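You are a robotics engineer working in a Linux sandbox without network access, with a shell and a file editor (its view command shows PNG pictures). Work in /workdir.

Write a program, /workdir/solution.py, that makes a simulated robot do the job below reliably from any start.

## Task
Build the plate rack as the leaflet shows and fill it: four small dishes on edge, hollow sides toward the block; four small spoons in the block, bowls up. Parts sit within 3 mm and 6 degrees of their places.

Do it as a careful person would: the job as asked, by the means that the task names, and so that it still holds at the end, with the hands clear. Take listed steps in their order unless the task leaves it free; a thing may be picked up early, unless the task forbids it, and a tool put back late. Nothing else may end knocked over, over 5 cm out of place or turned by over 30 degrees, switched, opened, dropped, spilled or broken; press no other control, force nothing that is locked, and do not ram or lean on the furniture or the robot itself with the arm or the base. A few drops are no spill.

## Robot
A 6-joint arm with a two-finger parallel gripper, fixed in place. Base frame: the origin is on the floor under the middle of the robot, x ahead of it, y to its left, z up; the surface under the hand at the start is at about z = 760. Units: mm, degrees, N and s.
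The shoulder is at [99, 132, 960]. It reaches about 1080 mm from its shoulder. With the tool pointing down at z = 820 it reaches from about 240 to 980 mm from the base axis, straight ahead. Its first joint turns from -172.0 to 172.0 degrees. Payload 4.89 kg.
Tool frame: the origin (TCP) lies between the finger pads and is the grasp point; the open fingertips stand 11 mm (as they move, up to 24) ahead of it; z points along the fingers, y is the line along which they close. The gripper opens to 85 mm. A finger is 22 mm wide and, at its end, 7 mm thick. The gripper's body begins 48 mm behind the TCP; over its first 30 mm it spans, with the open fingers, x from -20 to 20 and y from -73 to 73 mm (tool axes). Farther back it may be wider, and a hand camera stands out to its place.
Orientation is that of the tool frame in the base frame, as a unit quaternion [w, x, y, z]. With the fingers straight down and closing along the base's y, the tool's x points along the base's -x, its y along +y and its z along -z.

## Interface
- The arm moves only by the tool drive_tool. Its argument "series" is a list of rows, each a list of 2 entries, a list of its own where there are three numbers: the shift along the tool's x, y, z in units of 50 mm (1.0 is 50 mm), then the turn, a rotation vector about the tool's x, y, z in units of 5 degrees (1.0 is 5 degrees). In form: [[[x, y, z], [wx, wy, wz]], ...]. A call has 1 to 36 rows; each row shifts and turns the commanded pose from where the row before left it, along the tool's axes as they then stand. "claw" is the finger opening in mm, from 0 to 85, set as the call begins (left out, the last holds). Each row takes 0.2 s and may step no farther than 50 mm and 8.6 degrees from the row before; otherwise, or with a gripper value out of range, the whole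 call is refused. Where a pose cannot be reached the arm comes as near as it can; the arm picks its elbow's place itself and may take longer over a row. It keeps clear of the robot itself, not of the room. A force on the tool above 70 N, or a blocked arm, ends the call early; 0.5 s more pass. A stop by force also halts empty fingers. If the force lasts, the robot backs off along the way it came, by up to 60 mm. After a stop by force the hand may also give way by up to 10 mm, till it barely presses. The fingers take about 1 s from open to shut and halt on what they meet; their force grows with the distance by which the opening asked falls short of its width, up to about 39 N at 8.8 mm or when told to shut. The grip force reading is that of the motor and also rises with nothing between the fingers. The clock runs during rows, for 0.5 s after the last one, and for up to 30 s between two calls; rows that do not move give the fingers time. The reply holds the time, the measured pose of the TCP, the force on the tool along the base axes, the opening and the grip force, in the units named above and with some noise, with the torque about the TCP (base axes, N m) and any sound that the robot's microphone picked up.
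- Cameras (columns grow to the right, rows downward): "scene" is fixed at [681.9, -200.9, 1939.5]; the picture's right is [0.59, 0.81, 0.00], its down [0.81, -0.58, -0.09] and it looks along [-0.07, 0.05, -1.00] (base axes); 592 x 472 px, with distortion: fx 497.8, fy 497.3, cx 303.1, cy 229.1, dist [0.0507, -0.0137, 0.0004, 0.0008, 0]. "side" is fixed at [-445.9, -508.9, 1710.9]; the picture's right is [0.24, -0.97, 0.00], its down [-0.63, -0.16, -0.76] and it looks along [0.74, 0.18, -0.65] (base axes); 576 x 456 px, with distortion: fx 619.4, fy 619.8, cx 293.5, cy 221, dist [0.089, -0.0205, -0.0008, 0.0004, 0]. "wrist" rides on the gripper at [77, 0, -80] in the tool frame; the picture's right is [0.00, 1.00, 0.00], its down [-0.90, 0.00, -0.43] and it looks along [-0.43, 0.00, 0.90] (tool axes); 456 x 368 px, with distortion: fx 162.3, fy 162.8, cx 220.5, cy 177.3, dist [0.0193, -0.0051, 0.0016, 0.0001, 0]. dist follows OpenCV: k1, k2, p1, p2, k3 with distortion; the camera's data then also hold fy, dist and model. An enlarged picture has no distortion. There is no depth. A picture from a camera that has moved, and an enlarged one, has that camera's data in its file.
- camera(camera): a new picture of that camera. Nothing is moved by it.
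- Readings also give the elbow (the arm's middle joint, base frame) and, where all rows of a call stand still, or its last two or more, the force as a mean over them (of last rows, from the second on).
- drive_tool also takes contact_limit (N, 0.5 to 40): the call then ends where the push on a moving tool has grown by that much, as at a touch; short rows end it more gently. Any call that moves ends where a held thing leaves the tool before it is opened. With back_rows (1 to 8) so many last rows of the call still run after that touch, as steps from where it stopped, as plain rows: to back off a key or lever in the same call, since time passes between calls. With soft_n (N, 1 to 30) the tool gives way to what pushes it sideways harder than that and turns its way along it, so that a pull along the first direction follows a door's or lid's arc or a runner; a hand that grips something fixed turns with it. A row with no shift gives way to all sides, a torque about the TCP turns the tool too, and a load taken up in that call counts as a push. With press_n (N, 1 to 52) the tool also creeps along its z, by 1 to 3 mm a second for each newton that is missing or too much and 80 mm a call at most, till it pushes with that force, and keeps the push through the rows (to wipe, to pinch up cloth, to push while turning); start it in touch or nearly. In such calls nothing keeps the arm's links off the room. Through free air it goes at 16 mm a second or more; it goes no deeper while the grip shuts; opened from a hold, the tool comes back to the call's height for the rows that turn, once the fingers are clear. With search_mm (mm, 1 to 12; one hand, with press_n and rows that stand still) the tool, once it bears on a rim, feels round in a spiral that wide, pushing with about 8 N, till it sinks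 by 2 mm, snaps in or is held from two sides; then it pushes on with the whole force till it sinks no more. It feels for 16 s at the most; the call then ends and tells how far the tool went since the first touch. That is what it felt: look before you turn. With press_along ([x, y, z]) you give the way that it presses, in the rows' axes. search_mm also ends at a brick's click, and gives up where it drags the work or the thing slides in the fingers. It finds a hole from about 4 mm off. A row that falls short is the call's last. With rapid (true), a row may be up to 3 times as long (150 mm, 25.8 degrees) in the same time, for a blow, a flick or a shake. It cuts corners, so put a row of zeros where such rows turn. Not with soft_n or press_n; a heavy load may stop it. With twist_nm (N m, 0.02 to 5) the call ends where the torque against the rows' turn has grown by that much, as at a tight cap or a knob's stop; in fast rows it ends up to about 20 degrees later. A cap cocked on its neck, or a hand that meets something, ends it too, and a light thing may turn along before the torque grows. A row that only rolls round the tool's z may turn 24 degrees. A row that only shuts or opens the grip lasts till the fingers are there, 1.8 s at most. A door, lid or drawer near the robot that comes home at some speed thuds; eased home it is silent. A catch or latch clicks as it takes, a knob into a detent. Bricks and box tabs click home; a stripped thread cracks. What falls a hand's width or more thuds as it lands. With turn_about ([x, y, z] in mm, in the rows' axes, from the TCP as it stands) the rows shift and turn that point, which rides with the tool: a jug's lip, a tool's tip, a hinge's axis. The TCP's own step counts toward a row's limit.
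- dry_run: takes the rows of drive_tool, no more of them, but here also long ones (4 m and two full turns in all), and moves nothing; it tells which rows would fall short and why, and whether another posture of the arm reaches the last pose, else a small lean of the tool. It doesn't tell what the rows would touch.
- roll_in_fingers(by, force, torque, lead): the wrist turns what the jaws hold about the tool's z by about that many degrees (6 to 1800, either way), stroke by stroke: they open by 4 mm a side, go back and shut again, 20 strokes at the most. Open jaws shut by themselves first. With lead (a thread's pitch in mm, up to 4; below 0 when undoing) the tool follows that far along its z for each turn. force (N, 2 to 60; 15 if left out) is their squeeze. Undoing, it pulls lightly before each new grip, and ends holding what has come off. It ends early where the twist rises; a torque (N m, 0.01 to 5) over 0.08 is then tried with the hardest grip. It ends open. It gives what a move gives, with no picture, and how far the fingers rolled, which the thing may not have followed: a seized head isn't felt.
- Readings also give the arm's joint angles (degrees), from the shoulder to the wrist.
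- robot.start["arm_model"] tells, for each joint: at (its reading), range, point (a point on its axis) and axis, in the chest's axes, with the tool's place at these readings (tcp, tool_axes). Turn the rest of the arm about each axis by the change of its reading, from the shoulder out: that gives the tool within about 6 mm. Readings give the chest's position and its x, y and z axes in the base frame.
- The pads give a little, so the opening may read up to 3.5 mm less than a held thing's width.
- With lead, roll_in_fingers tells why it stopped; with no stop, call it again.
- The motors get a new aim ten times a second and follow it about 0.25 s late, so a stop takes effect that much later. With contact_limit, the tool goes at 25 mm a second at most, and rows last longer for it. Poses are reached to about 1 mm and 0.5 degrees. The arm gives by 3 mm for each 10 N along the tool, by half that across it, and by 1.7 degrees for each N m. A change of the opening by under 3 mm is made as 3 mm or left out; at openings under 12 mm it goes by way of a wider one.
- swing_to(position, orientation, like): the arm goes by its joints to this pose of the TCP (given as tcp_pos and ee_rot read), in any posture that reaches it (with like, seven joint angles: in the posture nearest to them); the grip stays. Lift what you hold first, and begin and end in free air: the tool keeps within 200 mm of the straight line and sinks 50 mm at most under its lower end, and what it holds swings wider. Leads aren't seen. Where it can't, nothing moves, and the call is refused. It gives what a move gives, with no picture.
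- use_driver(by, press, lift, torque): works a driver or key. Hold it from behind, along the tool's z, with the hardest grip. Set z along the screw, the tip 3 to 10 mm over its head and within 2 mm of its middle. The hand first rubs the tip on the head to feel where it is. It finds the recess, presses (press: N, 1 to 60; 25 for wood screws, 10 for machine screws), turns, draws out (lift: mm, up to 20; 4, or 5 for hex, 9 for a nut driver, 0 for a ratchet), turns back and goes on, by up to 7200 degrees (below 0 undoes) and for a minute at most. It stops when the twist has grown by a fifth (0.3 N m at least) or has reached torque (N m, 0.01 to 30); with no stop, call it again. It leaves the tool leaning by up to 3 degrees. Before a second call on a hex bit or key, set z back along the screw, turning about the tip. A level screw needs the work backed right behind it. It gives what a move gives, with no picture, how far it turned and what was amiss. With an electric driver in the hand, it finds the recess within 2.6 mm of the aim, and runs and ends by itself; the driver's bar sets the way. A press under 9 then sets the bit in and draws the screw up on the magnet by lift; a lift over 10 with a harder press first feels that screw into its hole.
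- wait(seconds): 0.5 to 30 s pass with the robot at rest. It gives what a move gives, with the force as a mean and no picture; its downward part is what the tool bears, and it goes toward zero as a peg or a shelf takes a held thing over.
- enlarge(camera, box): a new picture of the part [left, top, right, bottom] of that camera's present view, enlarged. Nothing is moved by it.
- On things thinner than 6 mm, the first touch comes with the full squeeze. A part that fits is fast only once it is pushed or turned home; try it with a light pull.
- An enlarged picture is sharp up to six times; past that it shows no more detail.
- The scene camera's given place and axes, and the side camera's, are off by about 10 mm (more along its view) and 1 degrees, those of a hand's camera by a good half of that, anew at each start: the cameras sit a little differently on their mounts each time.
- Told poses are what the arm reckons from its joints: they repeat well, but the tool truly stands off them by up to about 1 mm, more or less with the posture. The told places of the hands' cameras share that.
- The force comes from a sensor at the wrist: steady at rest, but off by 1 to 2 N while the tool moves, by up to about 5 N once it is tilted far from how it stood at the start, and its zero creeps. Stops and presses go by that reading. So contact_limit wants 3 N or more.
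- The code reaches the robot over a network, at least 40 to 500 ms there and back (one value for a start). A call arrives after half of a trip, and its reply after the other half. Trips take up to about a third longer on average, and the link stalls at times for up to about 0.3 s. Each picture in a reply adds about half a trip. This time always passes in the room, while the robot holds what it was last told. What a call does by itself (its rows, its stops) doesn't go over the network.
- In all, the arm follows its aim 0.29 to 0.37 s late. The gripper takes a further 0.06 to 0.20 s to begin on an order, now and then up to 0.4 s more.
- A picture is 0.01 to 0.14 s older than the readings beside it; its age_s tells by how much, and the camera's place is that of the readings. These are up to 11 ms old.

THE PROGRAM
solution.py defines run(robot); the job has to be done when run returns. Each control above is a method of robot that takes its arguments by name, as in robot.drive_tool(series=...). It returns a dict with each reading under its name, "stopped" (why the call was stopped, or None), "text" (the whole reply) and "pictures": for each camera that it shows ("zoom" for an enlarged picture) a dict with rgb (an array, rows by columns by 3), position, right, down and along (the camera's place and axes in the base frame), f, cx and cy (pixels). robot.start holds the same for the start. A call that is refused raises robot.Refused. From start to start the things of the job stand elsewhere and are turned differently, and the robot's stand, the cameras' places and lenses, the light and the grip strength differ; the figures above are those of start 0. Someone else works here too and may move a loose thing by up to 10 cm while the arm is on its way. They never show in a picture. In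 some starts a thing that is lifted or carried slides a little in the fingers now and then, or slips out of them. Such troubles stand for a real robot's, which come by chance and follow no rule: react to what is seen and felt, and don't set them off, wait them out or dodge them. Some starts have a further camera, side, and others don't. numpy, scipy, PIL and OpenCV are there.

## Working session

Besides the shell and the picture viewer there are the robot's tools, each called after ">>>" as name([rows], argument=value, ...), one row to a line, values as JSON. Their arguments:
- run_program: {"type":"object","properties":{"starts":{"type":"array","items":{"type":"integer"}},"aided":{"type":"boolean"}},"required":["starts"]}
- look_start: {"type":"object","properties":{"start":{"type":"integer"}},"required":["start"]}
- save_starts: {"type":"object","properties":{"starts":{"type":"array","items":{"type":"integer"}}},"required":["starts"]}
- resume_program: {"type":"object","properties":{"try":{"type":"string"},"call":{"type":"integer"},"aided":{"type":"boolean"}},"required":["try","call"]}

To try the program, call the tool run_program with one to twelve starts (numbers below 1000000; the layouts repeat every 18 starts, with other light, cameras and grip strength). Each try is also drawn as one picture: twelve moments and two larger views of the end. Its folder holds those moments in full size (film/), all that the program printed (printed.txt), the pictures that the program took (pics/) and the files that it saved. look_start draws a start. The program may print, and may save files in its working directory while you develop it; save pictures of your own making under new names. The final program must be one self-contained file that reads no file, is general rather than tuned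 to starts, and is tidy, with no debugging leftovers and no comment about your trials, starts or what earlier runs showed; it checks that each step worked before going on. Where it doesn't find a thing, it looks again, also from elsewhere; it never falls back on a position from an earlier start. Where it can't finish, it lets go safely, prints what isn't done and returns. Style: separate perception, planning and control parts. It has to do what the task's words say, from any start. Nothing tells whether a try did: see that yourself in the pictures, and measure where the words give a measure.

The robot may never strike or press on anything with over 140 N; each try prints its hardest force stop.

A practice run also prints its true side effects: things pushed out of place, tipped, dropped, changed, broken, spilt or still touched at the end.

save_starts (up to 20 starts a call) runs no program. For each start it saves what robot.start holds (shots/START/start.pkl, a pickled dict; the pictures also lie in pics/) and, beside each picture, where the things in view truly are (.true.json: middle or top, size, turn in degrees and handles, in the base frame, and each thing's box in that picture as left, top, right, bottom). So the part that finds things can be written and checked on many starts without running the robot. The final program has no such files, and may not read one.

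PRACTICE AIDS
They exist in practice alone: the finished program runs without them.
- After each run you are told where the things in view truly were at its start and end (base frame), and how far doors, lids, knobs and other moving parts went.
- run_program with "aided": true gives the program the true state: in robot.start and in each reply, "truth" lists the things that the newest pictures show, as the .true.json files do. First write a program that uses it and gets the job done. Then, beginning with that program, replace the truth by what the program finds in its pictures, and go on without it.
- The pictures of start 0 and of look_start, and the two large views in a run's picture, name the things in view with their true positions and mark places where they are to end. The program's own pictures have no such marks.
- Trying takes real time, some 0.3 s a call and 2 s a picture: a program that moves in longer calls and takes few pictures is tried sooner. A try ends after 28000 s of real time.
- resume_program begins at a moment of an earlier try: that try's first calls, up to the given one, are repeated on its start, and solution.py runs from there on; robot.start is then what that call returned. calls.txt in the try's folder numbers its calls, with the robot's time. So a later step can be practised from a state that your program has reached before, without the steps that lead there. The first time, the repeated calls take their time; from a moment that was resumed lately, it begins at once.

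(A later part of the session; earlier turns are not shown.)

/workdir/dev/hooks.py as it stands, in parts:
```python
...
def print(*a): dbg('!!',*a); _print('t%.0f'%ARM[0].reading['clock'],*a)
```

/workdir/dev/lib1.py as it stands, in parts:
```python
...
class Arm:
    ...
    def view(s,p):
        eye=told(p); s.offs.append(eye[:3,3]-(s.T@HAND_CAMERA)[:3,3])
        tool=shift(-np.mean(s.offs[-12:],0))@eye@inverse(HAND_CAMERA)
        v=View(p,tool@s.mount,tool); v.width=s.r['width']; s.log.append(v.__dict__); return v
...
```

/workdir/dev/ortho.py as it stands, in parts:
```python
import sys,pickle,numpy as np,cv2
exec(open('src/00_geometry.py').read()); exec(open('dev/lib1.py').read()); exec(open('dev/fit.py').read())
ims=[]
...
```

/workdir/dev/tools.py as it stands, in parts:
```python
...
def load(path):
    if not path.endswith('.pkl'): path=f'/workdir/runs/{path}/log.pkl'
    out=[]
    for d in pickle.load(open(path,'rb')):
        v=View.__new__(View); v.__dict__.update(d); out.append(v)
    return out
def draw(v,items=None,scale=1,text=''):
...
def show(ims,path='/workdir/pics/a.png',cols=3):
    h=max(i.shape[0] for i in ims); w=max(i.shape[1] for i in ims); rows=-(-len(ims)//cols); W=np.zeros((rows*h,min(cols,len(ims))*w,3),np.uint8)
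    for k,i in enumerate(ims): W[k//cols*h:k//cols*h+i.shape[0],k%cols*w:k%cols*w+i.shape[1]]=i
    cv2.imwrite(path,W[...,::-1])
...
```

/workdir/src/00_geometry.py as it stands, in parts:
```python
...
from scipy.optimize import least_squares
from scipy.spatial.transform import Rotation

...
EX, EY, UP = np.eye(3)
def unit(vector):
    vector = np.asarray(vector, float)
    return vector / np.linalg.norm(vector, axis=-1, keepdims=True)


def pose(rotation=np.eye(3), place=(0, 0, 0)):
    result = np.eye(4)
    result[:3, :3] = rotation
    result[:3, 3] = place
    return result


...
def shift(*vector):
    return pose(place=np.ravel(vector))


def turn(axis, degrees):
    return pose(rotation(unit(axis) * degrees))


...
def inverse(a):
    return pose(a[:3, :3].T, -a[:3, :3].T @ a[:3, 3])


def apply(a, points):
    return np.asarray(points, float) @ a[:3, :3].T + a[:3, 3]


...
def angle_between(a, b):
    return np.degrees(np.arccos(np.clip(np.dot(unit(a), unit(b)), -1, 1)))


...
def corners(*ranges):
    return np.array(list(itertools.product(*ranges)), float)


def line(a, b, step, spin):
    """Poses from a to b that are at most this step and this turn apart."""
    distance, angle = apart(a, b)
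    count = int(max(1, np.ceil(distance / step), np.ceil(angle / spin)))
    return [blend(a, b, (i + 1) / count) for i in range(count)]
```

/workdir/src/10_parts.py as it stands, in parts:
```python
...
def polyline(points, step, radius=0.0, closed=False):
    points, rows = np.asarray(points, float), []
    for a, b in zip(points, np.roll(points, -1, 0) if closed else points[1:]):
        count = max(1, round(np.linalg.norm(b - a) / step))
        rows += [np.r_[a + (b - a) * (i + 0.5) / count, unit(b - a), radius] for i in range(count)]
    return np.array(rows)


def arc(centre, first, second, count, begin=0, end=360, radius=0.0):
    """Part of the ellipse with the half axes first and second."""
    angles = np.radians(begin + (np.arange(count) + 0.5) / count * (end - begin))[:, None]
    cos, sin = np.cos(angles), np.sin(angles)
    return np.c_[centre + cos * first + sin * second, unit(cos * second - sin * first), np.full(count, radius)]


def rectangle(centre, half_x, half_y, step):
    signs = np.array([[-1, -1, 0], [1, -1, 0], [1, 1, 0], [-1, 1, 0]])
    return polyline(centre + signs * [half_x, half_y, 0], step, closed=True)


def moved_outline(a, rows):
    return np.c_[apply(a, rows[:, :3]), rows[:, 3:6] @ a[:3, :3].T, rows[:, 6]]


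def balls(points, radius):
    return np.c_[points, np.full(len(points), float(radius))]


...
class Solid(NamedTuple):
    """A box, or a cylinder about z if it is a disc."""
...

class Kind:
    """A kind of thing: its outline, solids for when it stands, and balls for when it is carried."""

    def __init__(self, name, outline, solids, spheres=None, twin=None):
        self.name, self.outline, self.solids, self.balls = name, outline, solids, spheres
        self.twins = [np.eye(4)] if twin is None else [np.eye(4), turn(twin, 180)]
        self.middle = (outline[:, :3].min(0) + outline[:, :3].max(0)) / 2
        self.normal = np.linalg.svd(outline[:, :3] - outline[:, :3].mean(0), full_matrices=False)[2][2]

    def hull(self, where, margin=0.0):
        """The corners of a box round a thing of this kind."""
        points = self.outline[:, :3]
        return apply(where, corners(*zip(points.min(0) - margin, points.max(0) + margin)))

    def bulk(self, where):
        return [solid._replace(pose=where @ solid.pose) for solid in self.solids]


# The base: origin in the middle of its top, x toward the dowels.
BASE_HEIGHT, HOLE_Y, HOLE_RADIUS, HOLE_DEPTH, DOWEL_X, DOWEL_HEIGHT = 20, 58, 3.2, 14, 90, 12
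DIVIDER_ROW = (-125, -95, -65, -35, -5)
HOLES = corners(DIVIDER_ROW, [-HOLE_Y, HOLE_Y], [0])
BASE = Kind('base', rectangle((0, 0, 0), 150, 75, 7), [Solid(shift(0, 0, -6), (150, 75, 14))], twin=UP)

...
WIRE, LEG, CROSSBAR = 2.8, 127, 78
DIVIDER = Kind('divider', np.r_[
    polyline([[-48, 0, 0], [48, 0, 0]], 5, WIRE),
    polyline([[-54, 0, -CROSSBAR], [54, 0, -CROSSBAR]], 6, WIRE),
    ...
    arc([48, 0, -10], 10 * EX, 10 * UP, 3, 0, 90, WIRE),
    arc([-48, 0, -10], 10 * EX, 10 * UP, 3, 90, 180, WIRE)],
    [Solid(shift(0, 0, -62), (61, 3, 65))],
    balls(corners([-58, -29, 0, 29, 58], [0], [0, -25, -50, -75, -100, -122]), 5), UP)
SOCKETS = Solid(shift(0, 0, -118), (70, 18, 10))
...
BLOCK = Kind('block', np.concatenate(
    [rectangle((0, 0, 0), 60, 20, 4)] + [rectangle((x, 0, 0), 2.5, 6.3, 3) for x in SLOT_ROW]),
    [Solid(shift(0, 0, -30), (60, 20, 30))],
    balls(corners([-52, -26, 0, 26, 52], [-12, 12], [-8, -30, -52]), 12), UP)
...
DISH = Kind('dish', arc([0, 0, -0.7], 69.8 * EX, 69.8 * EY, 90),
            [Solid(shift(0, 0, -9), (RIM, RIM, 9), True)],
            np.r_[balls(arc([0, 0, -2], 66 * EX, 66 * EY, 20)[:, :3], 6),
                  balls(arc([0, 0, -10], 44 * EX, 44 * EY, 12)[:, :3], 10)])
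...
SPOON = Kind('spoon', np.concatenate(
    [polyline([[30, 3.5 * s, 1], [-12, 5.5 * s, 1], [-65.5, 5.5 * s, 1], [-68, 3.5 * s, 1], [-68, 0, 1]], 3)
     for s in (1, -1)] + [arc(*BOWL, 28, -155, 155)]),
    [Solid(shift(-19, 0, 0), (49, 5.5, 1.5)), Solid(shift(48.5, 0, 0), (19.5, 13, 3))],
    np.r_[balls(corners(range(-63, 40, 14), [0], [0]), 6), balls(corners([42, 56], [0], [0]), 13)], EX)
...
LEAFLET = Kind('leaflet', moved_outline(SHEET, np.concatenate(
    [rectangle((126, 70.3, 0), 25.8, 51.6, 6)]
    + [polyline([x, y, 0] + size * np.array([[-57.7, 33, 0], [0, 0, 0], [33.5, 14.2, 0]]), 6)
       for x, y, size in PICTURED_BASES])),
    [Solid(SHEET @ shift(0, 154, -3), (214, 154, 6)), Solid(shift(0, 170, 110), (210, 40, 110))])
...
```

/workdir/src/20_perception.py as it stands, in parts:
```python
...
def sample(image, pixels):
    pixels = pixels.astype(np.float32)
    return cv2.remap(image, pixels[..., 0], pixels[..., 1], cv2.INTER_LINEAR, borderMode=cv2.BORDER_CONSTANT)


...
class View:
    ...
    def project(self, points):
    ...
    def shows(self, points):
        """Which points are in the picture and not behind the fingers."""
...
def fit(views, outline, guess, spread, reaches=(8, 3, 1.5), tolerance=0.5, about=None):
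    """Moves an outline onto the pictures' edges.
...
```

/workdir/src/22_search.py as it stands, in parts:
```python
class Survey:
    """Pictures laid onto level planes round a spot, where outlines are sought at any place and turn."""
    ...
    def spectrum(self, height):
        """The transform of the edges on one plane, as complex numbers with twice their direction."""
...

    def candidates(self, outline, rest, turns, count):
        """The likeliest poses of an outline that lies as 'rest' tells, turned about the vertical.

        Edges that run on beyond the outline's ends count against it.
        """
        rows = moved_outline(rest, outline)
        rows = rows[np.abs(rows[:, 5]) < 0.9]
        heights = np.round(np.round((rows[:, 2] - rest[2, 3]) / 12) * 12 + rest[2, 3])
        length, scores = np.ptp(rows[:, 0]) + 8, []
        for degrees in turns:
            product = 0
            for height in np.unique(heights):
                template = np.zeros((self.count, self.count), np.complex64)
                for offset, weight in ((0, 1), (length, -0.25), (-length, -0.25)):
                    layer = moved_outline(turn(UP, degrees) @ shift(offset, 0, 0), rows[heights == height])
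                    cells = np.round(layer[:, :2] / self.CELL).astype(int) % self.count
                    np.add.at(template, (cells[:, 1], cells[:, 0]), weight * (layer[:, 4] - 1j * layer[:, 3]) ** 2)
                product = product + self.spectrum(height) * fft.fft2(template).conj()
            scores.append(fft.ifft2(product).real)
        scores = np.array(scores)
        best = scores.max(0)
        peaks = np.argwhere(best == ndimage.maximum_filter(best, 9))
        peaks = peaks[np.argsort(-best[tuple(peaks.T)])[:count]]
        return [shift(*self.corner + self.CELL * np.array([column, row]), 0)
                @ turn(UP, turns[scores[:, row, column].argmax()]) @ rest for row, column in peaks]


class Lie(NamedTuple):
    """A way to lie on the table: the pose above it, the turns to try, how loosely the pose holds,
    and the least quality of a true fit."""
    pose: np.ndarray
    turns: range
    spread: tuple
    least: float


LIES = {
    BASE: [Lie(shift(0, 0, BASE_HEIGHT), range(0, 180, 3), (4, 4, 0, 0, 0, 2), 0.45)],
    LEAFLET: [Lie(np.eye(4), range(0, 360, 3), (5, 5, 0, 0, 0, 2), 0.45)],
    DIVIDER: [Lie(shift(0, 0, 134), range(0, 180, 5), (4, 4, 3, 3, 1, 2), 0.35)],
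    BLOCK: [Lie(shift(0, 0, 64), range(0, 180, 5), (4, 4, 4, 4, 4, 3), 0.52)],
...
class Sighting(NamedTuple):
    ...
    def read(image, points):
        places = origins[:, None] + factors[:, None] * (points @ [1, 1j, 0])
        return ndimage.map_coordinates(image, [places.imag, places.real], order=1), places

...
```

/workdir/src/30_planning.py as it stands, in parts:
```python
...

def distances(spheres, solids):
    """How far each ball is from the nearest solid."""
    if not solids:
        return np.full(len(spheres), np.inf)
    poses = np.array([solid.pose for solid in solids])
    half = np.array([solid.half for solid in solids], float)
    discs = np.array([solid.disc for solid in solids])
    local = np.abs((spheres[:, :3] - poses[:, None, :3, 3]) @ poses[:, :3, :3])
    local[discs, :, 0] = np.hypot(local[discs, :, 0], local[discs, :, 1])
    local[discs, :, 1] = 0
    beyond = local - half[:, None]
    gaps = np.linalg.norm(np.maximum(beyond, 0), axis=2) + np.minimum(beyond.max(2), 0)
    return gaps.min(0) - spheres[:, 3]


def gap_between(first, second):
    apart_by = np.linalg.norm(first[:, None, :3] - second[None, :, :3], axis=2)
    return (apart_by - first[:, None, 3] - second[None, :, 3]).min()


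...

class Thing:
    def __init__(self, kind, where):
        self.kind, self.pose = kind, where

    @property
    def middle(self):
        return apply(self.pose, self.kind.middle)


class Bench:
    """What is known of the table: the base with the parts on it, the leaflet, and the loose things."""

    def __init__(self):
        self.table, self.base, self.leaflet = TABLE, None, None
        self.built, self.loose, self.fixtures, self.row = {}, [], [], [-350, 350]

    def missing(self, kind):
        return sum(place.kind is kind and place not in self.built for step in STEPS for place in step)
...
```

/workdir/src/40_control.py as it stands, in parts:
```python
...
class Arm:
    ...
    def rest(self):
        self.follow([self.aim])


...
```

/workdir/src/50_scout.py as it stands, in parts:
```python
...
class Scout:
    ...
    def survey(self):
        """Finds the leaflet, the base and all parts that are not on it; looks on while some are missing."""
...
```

>>> run_program(starts=[22,18])

```text
start 22: the program ran to its end; ended at 442 s after 310 calls; force stops 0; side effects: none; picture: runs/028_start22/film.png
truly, at the start (base frame, mm): plate rack base middle [650.0, -340.0, 776.0], turned -135.0 degrees; wire divider middle [500.0, -490.0, 833.0], turned -135.0 degrees; wire divider middle [477.0, -513.0, 833.0], turned -135.0 degrees; wire divider middle [454.0, -536.0, 833.0], turned -135.0 degrees; wire divider middle [432.0, -558.0, 833.0], turned -135.0 degrees; wire divider middle [409.0, -581.0, 833.0], turned -135.0 degrees; small steel dish middle [926.0, 21.0, 777.0], turned 43.0 degrees; small steel dish middle [804.0, -92.0, 777.0], turned 43.0 degrees; small steel dish middle [1085.0, -74.0, 777.0], turned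 -145.0 degrees; small steel dish middle [957.0, -231.0, 777.0], turned 52.0 degrees; spoon block middle [491.0, -296.0, 790.0], turned 101.0 degrees; small steel spoon middle [353.0, -570.0, 778.0], turned -135.0 degrees; small steel spoon middle [331.0, -593.0, 778.0], turned -135.0 degrees; small steel spoon middle [308.0, -615.0, 778.0], turned -135.0 degrees; small steel spoon middle [286.0, -638.0, 778.0], turned -135.0 degrees
truly, at the end (base frame, mm): plate rack base middle [650.0, -340.0, 776.0], turned -135.0 degrees; wire divider middle [500.0, -490.0, 833.0], turned -135.0 degrees; wire divider middle [477.0, -513.0, 833.0], turned -135.0 degrees; wire divider middle [454.0, -536.0, 833.0], turned -135.0 degrees; wire divider middle [432.0, -558.0, 833.0], turned -135.0 degrees; wire divider middle [409.0, -581.0, 833.0], turned -135.0 degrees; small steel dish middle [926.0, 21.0, 777.0], turned 43.0 degrees; small steel dish middle [824.0, -124.0, 777.0], turned 56.0 degrees; small steel dish middle [1085.0, -74.0, 777.0], turned -145.0 degrees; small steel dish middle [957.0, -231.0, 777.0], turned 52.0 degrees; spoon block middle [491.0, -296.0, 790.0], turned 101.0 degrees; small steel spoon middle [353.0, -570.0, 778.0], turned -135.0 degrees; small steel spoon middle [331.0, -593.0, 778.0], turned -135.0 degrees; small steel spoon middle [308.0, -615.0, 778.0], turned -135.0 degrees; small steel spoon middle [286.0, -638.0, 778.0], turned -135.0 degrees; large blue board middle [921.0, -97.0, 764.0], turned -137.0 degrees
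t212 48 16 0 0 at [804. -92. 786.] dir -85 True w 3.5 2.7 2.0 F [0.7, 4.9, 7.5] grip 37.1 q0.41 depth [ 1.7  0.  -0.1] [-0.4 -0.3 -3.3] 41
t245 36 18 0 0 at [ 817. -106.  786.] dir -96 True w 13.7 11.3 6.6 F [-0.1, 3.0, 3.9] grip 42.9 q0.03 depth [ 0.3 -0.  -0. ] [-0. -0.  0.] 45
t291 48 16 7.5 0 at [ 818. -103.  786.] dir -84 True w 9.4 6.2 2.0 F [1.2, 4.9, 5.0] grip 14.3 q0.54 depth [-4.9  0.   0.3] [0.2 0.3 0.4] 49
t331 36 18 8.5 0 at [ 818. -106.  786.] dir -85 True w 13.3 10.9 2.0 F [0.3, 3.2, 4.4] grip 19.5 q0.71 depth [-3.7  0.   0.2] [0.1 0.2 3.1] 53
t364 25 19 0 0 at [ 818. -111.  786.] dir -97 True w 15.2 13.3 8.2 F [-1.0, 2.2, 3.5] grip 42.8 q0.12 depth [ 5.2  0.  -0. ] [ -0.1  -0.1 -43.7] 57
t398 42 16 0 1.2 at [ 820. -110.  786.] dir -85 True w 5.1 3.9 2.0 F [0.1, 5.6, 7.3] grip 37.2 q0.55 depth [-4.   0.   0.2] [0.1 0.1 0.7] 61
t433 25 19 9 0 at [ 824. -125.  786.] dir -97 True w 14.8 12.9 8.2 F [-0.9, 2.1, 3.4] grip 43.1 q0.00 depth [ 0. -0. -0.] [-0.  0. -0.] 65

start 18: the program ran to its end; ended at 424 s after 258 calls; force stops 0; side effects: none; picture: runs/028_start18/film.png
truly, at the start (base frame, mm): plate rack base middle [606.0, -216.0, 776.0], turned -131.0 degrees; wire divider middle [464.0, -384.0, 833.0], turned -135.0 degrees; wire divider middle [442.0, -407.0, 833.0], turned -135.0 degrees; wire divider middle [419.0, -429.0, 833.0], turned -135.0 degrees; wire divider middle [396.0, -452.0, 833.0], turned -135.0 degrees; wire divider middle [374.0, -475.0, 833.0], turned -135.0 degrees; small steel dish middle [868.0, 112.0, 777.0], turned 47.0 degrees; small steel dish middle [755.0, -10.0, 777.0], turned 47.0 degrees; small steel dish middle [1042.0, 26.0, 777.0], turned 57.0 degrees; small steel dish middle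 [877.0, -122.0, 777.0], turned 47.0 degrees; spoon block middle [386.0, -321.0, 798.0], turned -48.0 degrees; small steel spoon middle [318.0, -464.0, 778.0], turned -135.0 degrees; small steel spoon middle [296.0, -487.0, 778.0], turned -135.0 degrees; small steel spoon middle [273.0, -509.0, 778.0], turned -135.0 degrees; small steel spoon middle [250.0, -532.0, 778.0], turned -135.0 degrees; plate rack leaflet middle [696.0, -413.0, 893.0], turned -135.0 degrees
truly, at the end (base frame, mm): plate rack base middle [606.0, -216.0, 776.0], turned -131.0 degrees; wire divider middle [464.0, -384.0, 833.0], turned -135.0 degrees; wire divider middle [442.0, -407.0, 833.0], turned -135.0 degrees; wire divider middle [419.0, -429.0, 833.0], turned -135.0 degrees; wire divider middle [396.0, -452.0, 833.0], turned -135.0 degrees; wire divider middle [374.0, -475.0, 833.0], turned -135.0 degrees; small steel dish middle [868.0, 112.0, 777.0], turned 47.0 degrees; small steel dish middle [758.0, 17.0, 777.0], turned 52.0 degrees; small steel dish middle [1042.0, 26.0, 777.0], turned 57.0 degrees; small steel dish middle [878.0, -122.0, 777.0], turned 47.0 degrees; spoon block middle [386.0, -321.0, 798.0], turned -48.0 degrees; small steel spoon middle [318.0, -464.0, 778.0], turned -135.0 degrees; small steel spoon middle [296.0, -487.0, 778.0], turned -135.0 degrees; small steel spoon middle [273.0, -509.0, 778.0], turned -135.0 degrees; small steel spoon middle [250.0, -532.0, 778.0], turned -135.0 degrees; large blue board middle [873.0, -5.0, 764.0], turned -133.0 degrees
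t173 48 16 0 0 at [756. -10. 786.] dir -84 True w 10.1 6.8 2.2 F [0.0, 0.7, 1.5] grip 22.9 q0.61 depth [-3.4  0.   0.2] [0.2 0.2 0.4] 27
t210 36 18 0 0 at [756.  -8. 786.] dir -84 True w 13.3 11.2 6.8 F [0.5, 0.1, 1.3] grip 27.7 q0.00 depth [ 0. -0. -0.] [-0.  0.  0.] 31
t256 48 16 7.5 0 at [755.   0. 786.] dir -85 True w 10.1 6.8 2.2 F [0.7, -0.1, 0.9] grip 8.6 q0.72 depth [-2.1 -0.   0.1] [-0.1  0.   3.8] 35
t297 36 18 8.5 0 at [757.   1. 786.] dir -86 True w 13.3 11.2 6.1 F [0.7, 1.0, 0.2] grip 27.2 q0.00 depth [-0. -0. -0.] [ 0. -0.  0.] 39
t334 25 19 0 0 at [757.   9. 786.] dir -86 True w 14.4 12.2 6.5 F [0.0, 0.7, 0.6] grip 27.6 q0.13 depth [-2.6 -0.   0. ] [  0.    0.  -24.6] 43
t374 42 16 0 1.2 at [757.  10. 786.] dir -85 True w 10.4 7.2 2.2 F [0.3, 0.1, 1.8] grip 22.4 q0.86 depth [-2.6 -0.   0.1] [0.  0.1 2.8] 47
t414 25 19 9 0 at [758.  10. 786.] dir -88 True w 14.4 13.0 7.2 F [-0.4, 0.3, 1.7] grip 27.9 q0.17 depth [-5.8 -0.  -0. ] [ -0.   -0.  -23.7] 51
```

```bash
cd /workdir; cat > /tmp/v.py <<'EOF'
exec(open('dev/tools.py').read().split("if __name__")[0])
A=load('028_start22'); B=load('028_start18')
show([draw(L[i],None,0.9,str(i)) for L,idx in ((A,(41,42,49,50,61,62)),(B,(27,28,35,36,47,48))) for i in idx],cols=4)
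EOF
python3 /tmp/v.py
```

```text
(no output)
```

View /workdir/pics/a.png

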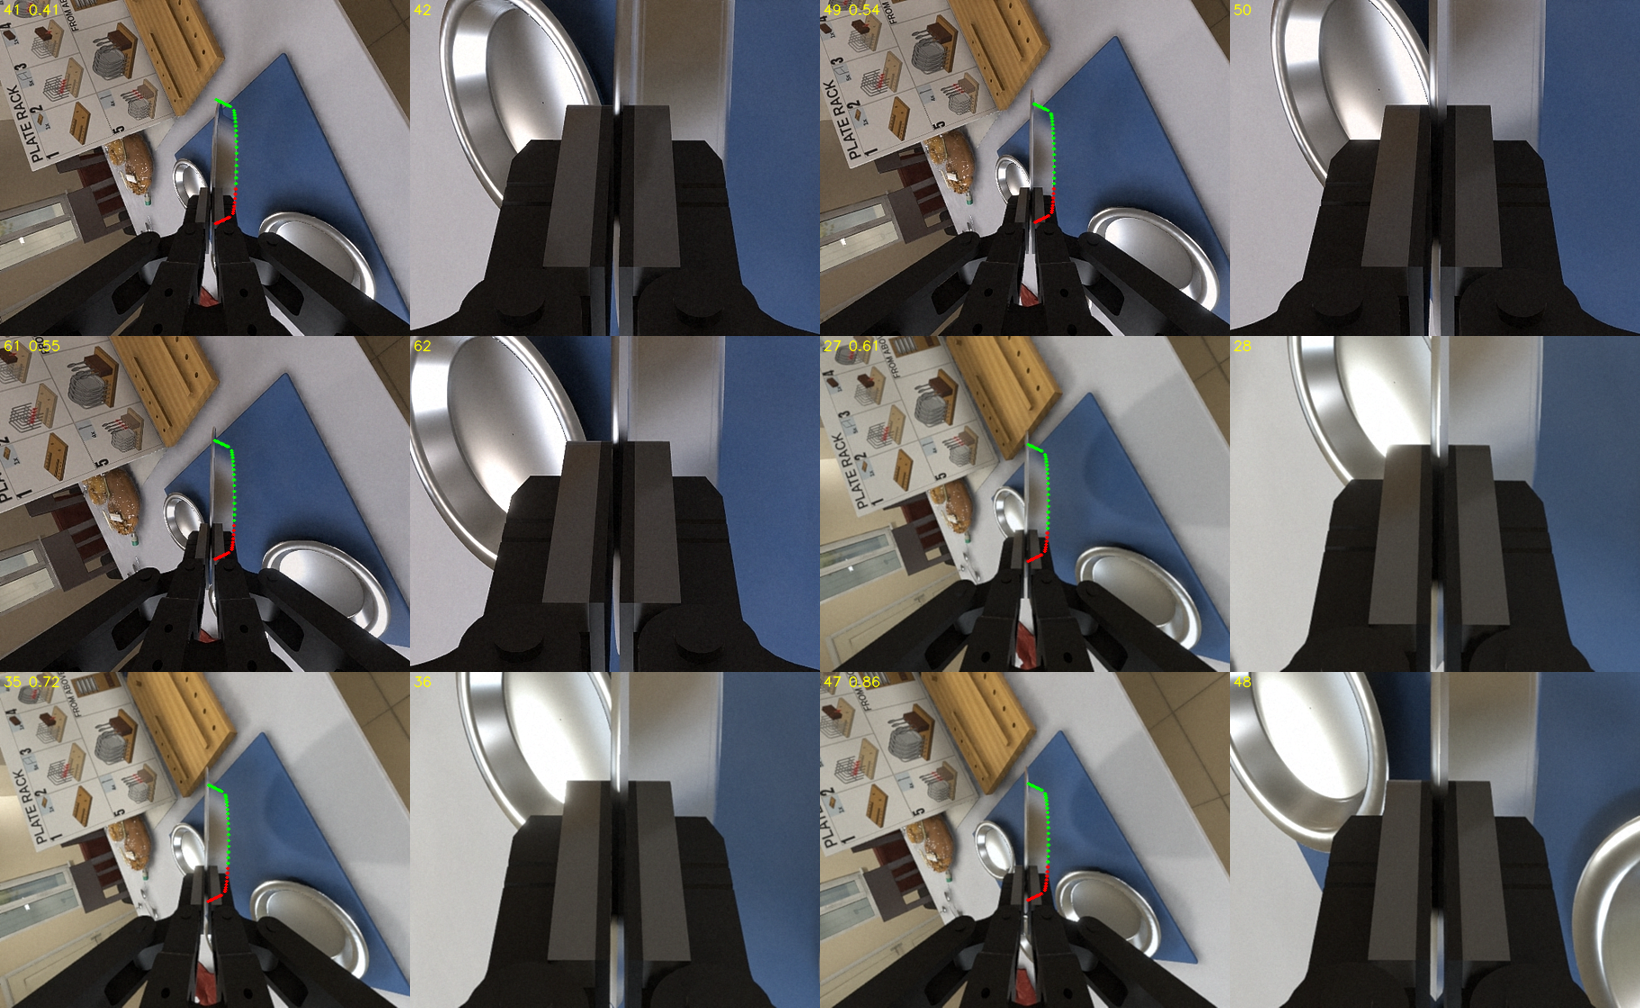

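```bash
cd /workdir; cat > /tmp/v.py <<'EOF'
exec(open('dev/tools.py').read().split("if __name__")[0])
L=load('027_start27')
v=L[40]; base=v.fits[0][1]
ims=[]
for v in (L[40],L[41]):
  for h in (0,12):
    g=np.dstack([*np.meshgrid(np.arange(40,140,.25),np.arange(-75,75,.25)),np.full((600,400),h)])
    im=sample(v.rgb,v.project(apply(base,g)))
    for y in range(-70,71,10): cv2.line(im,(0,(y+75)*4),(12,(y+75)*4),(0,255,0)); cv2.putText(im,str(y),(14,(y+75)*4+4),0,.35,(0,0,0))
    cv2.line(im,(200,0),(200,20),(0,255,0))
    ims.append(im)
show(ims,cols=4)
EOF
python3 /tmp/v.py; for r in runs/026_start{1,12} runs/027_start18; do grep -B1 '== release dish' $r/debug.txt | grep creep | cut -c1-60; done
```

```text
t511   creep True [-0.32  0.51  3.35] rot [0.   0.17 0.3 ] F
t570   creep True [ 0.13 -0.23  3.06] rot [-0.12 -0.01 -0.06
t638   creep True [-0.23 -0.24  3.29] rot [0.22 0.19 0.05] F
t718   creep True [ 0.27 -0.53  2.08] rot [ 0.09 -0.19 -0.12
t843   creep True [-0.49 -0.32  4.36] rot [ 0.01 -0.07  0.15
t911   creep True [-0.88  0.48  3.97] rot [0.05 0.   0.28] F
t977   creep True [-0.01  0.14  3.93] rot [ 0.03 -0.29 -0.44
t1122   creep True [0.53 0.43 3.92] rot [ 0.09 -0.2   0.11] 
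t560   creep True [0.01 0.8  8.33] rot [-0.26  0.05  0.14] F
t625   creep True [-0.26  0.97  2.54] rot [ 0.06 -0.1  -0.1 
t706   creep True [-0.07  0.46  2.4 ] rot [-0.14 -0.06 -0.19
t786   creep True [-0.28  0.21  7.01] rot [0.01 0.01 0.11] F
```

View /workdir/pics/a.png

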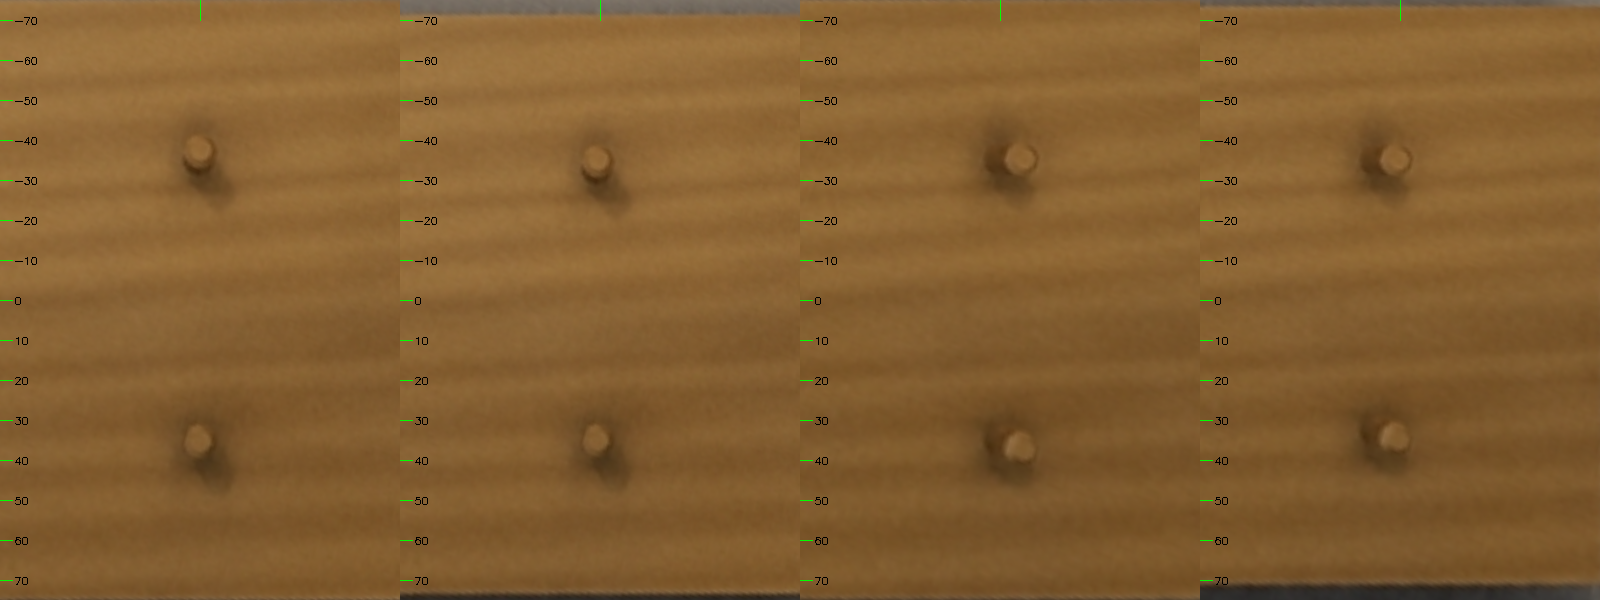

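```bash
cd /workdir; cp -r src /tmp/src_v27; python3 - <<'EOF'
import re
def sub(path,old,new,count=1):
    s=open(path).read(); assert old in s,(path,old); open(path,'w').write(s.replace(old,new,count))
sub('src/10_parts.py','''BASE_HEIGHT, HOLE_Y, HOLE_RADIUS, HOLE_DEPTH, DOWEL_X, DOWEL_HEIGHT = 20, 58, 3.2, 14, 90, 12
''','''BASE_HEIGHT, HOLE_Y, HOLE_RADIUS, HOLE_DEPTH = 20, 58, 3.2, 14
DOWEL_X, DOWEL_Y, DOWEL_HEIGHT = 90, 35, 12
''')
sub('src/10_parts.py','''BASE = Kind('base', rectangle((0, 0, 0), 150, 75, 7), [Solid(shift(0, 0, -6), (150, 75, 14))], twin=UP)''',
'''BASE = Kind('base', rectangle((0, 0, 0), 150, 75, 7), [Solid(shift(0, 0, -10), (150, 75, 10))]
            + [Solid(shift(DOWEL_X, y, 6), (4, 4, 6), True) for y in (-DOWEL_Y, DOWEL_Y)], twin=UP)''')
sub('src/10_parts.py','''DIVIDER = Kind('divider', np.r_[
    polyline([[-48, 0, 0], [48, 0, 0]], 5, WIRE),''','''WIRES = np.r_[
    polyline([[-48, 0, 0], [48, 0, 0]], 5, WIRE),''')
sub('src/10_parts.py','''    arc([-48, 0, -10], 10 * EX, 10 * UP, 3, 90, 180, WIRE)],
    [Solid(shift(0, 0, -62), (61, 3, 65))],
    balls(corners([-58, -29, 0, 29, 58], [0], [0, -25, -50, -75, -100, -122]), 5), UP)''','''    arc([-48, 0, -10], 10 * EX, 10 * UP, 3, 90, 180, WIRE)]
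DIVIDER = Kind('divider', WIRES, [Solid(shift(0, 0, -62), (61, 3, 65))],
               balls(np.r_[WIRES[::2, :3], corners([-58, 58], [0], [4 - LEG])], 4), UP)''')
sub('src/10_parts.py','''    def bulk(self, where):
        return [solid._replace(pose=where @ solid.pose) for solid in self.solids]
''','''    def bulk(self, where):
        return [solid._replace(pose=where @ solid.pose) for solid in self.solids]

    def lowest(self, where):
        return min(solid.pose[2, 3] - np.abs(solid.pose[2, :3]) @ solid.half for solid in self.bulk(where))
''')
s=open('src/22_search.py').read(); print(s[:200])
s=open('src/20_perception.py').read(); print(s[-200:])
EOF
grep -n "class Survey\|class Lie\|^def find\|^def fit_rack" src/2*.py
```

```text
class Survey:
    """Pictures laid onto level planes round a spot, where outlines are sought at any place and turn."""

    CELL = 2.5

    def __init__(self, views, centre, radius):
        self.vi
 [backing[group].mean() for group in (lengthwise, ~lengthwise) if group.sum() >= 4]
    return Fit(about @ nudge(state @ basis) @ own, len(shares) / np.sum(1 / np.maximum(shares, 1e-6)), len(slopes))

src/22_search.py:3:class Survey:
src/22_search.py:59:class Lie(NamedTuple):
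src/22_search.py:77:def find(survey, kind, table, count, lies=None):
src/22_search.py:100:def fit_rack(views, base, built):
```

```bash
cd /workdir; python3 - <<'EOF'
s=open('src/22_search.py').read()
a=s.index('    def candidates('); b=s.index('def fit_rack')
s=s[:a]+'''    def candidates(self, outline, rest, turns, count):
        """The likeliest poses of an outline that lies as 'rest' tells, turned about the vertical, with their scores.

        Edges that run on beyond the outline's ends count against it.
        """
        rows = moved_outline(rest, outline)
        rows = rows[np.abs(rows[:, 5]) < 0.95]
        heights = np.round(rest[2, 3] / 4) * 4 + np.round((rows[:, 2] - rest[2, 3]) / 12) * 12
        length, best, best_turn = np.ptp(rows[:, 0]) + 8, -np.inf, 0
        for degrees in turns:
            product = 0
            for height in np.unique(heights):
                template = np.zeros((self.count, self.count), np.complex64)
                for offset, weight in ((0, 1), (length, -0.25), (-length, -0.25)):
                    layer = moved_outline(turn(UP, degrees) @ shift(offset, 0, 0), rows[heights == height])
                    cells = np.round(layer[:, :2] / self.CELL).astype(int) % self.count
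                    np.add.at(template, (cells[:, 1], cells[:, 0]), weight * (layer[:, 4] - 1j * layer[:, 3]) ** 2)
                product = product + self.spectrum(height) * fft.fft2(template).conj()
            score = fft.ifft2(product).real / (rows[:, 3:5] ** 2).sum()
            best, best_turn = np.maximum(best, score), np.where(score > best, degrees, best_turn)
        peaks = np.argwhere(best == ndimage.maximum_filter(best, 9))
        peaks = peaks[np.argsort(-best[tuple(peaks.T)])[:count]]
        return [(best[row, column], shift(*self.corner + self.CELL * np.array([column, row]), 0)
                 @ turn(UP, best_turn[row, column]) @ rest) for row, column in peaks]


class Lie(NamedTuple):
    """A way to lie on the table: the poses above it, the turns to try, how loosely such a pose holds,
    and the least quality of a true fit."""
    poses: list
    turns: range
    spread: tuple
    least: float


def toppled(bar, tips):
    """The pose of a divider whose top bar and leg tips are at these heights."""
    return shift(0, 0, bar) @ turn(EX, np.degrees(np.arccos((bar - tips) / LEG)))


LAID_OUT = {
    BASE: Lie([shift(0, 0, BASE_HEIGHT)], range(0, 180, 3), (4, 4, 0, 0, 0, 2), 0.45),
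    LEAFLET: Lie([np.eye(4)], range(0, 360, 3), (5, 5, 0, 0, 0, 2), 0.45),
    BLOCK: Lie([shift(0, 0, 64)], range(0, 180, 5), (4, 4, 4, 4, 4, 3), 0.52),
    DISH: Lie([shift(0, 0, 25)], range(1), (8, 8, 4, 6, 6, 0), 0.48),
    SPOON: Lie([shift(0, 0, 19)], range(0, 360, 5), (4, 3, 3, 0, 2, 3), 0.55),
    DIVIDER: Lie([shift(0, 0, 134)], range(0, 180, 5), (4, 4, 3, 3, 1, 2), 0.35)}
FALLEN = {
    DIVIDER: Lie([toppled(*heights) for heights in ((4, 4), (16, 16), (28, 28), (28, 4), (4, 28), (52, 14), (76, 14),
                                                    (100, 14), (124, 14))], range(0, 360, 6), (5, 8, 5, 6, 3, 6), 0.3)}


class Thing:
    """A thing of some kind in a pose; if it was found in pictures, how it lies and how good the fit was."""

    def __init__(self, kind, where, lie=None, quality=0.0):
        self.kind, self.pose, self.lie, self.quality = kind, where, lie, quality

    @property
    def points(self):
        return apply(self.pose, self.kind.outline[:, :3])

    def overlaps(self, other):
        """Tells whether the two share so much of their edges or of their room that only one can be real."""
        if other.kind is self.kind and np.mean(cdist(self.points, other.points).min(1) < 8) > 0.35:
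            return True
        return np.mean(distances(balls(self.points, 0), other.kind.bulk(other.pose)) < -5) > 0.05


def find(survey, kind, lie, table, count):
    """The things of a kind that lie in that way in a survey, the surest first.

    Pictures that show an outline edge on are left out: there it fits any long edge.
    """
    guesses = [entry for rest in lie.poses
               for entry in survey.candidates(kind.outline, shift(0, 0, table) @ rest, lie.turns, count)]
    things = []
    for _, guess in sorted(guesses, key=lambda entry: -entry[0])[:count + 3 * len(lie.poses)]:
        points = apply(guess, kind.outline[:, :3])
        views = [view for view in survey.views if view.shows(points).mean() > 0.3
                 and abs(unit(apply(inverse(guess), view.eye[:3, 3]) - kind.middle) @ kind.normal) > 0.11]
        if len(views) >= 2:
            result = fit(views, kind.outline, guess, lie.spread, (2 * lie.spread[0] + 2, 5, 3), 1.2)
            things.append(Thing(kind, result.pose, lie, result.quality / (1 + 0.3 * len(points) / max(result.shown, 1))))
    return sorted((thing for thing in things if thing.quality > lie.least), key=lambda thing: -thing.quality)


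'''+s[b:]
open('src/22_search.py','w').write(s)
p=open('src/30_planning.py').read()
a=p.index('def distances('); b=p.index('def gap_between')
dist=p[a:b]; p=p[:a]+p[b:]
a=p.index('class Thing:'); b=p.index('class Bench:'); p=p[:a]+p[b:]
open('src/30_planning.py','w').write(p)
q=open('src/10_parts.py').read().replace('class Kind:',dist+'class Kind:'); open('src/10_parts.py','w').write(q)
g=open('src/00_geometry.py').read().replace('from scipy.spatial.transform','from scipy.spatial.distance import cdist\nfrom scipy.spatial.transform'); open('src/00_geometry.py','w').write(g)
EOF
cat > dev/t28.py <<'EOF'
exec(open('dev/tools.py').read().split("if __name__")[0])
for run,t0,t1,centre,true in (('027_start27',270,354,(686,-304),(548,-477,780)),('027_start27',618,703,(686,-304),(548,-477,780)),('027_start20',488,572,(526,-202),(126,-376,764)),('027_start20',914,990,(526,-202),(126,-376,764))):
    L=[v for v in load(run) if t0<=v.clock<=t1 and v.caller=='overlook']
    t=time.time(); S=Survey(L,np.array(centre),720); r=find(S,DIVIDER,FALLEN[DIVIDER],760,8); print(run,len(L),'%.1fs'%(time.time()-t),true)
    keep=[]
    for x in r:
        if not any(x.overlaps(o) for o in keep): keep.append(x); print('   %.2f'%x.quality,apply(x.pose,DIVIDER.middle).round(),'bar z %.0f tilt %.0f'%(x.pose[2,3],angle_between(x.pose[:3,2],UP)))
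EOF
python3 dev/t28.py
```

```text
027_start27 21 17.7s (548, -477, 780)
   0.64 [ 546. -476.  781.] bar z 764 tilt 106
   0.40 [ 518. -498.  781.] bar z 763 tilt 108
   0.39 [ 496. -470.  793.] bar z 811 tilt 72
   0.39 [ 490. -512.  796.] bar z 815 tilt 71
   0.35 [ 444. -396.  767.] bar z 765 tilt 92
   0.34 [ 536. -490.  778.] bar z 775 tilt 93
   0.34 [ 304. -536.  763.] bar z 764 tilt 90
   0.33 [ 490. -512.  834.] bar z 886 tilt 28
   0.32 [ 362. -573.  782.] bar z 782 tilt 90
   0.31 [ 468. -502.  780.] bar z 779 tilt 91
027_start27 21 21.0s (548, -477, 780)
   0.64 [ 546. -476.  781.] bar z 765 tilt 106
   0.39 [ 487. -524.  790.] bar z 790 tilt 90
   0.37 [ 527. -447.  781.] bar z 775 tilt 96
   0.36 [ 444. -396.  767.] bar z 766 tilt 92
   0.35 [ 306. -534.  772.] bar z 765 tilt 97
   0.34 [ 362. -573.  782.] bar z 782 tilt 90
027_start20 21 21.0s (126, -376, 764)
   0.62 [ 127. -375.  766.] bar z 764 tilt 92
   0.35 [ 348. -441.  793.] bar z 808 tilt 75
   0.34 [ 185. -473.  783.] bar z 784 tilt 89
   0.32 [ 328. -431.  782.] bar z 781 tilt 90
   0.32 [ 439. -241.  776.] bar z 778 tilt 88
027_start20 20 18.0s (126, -376, 764)
   0.64 [ 126. -374.  764.] bar z 763 tilt 91
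   0.36 [ 185. -483.  776.] bar z 775 tilt 92
   0.34 [ 185. -473.  781.] bar z 784 tilt 87
```

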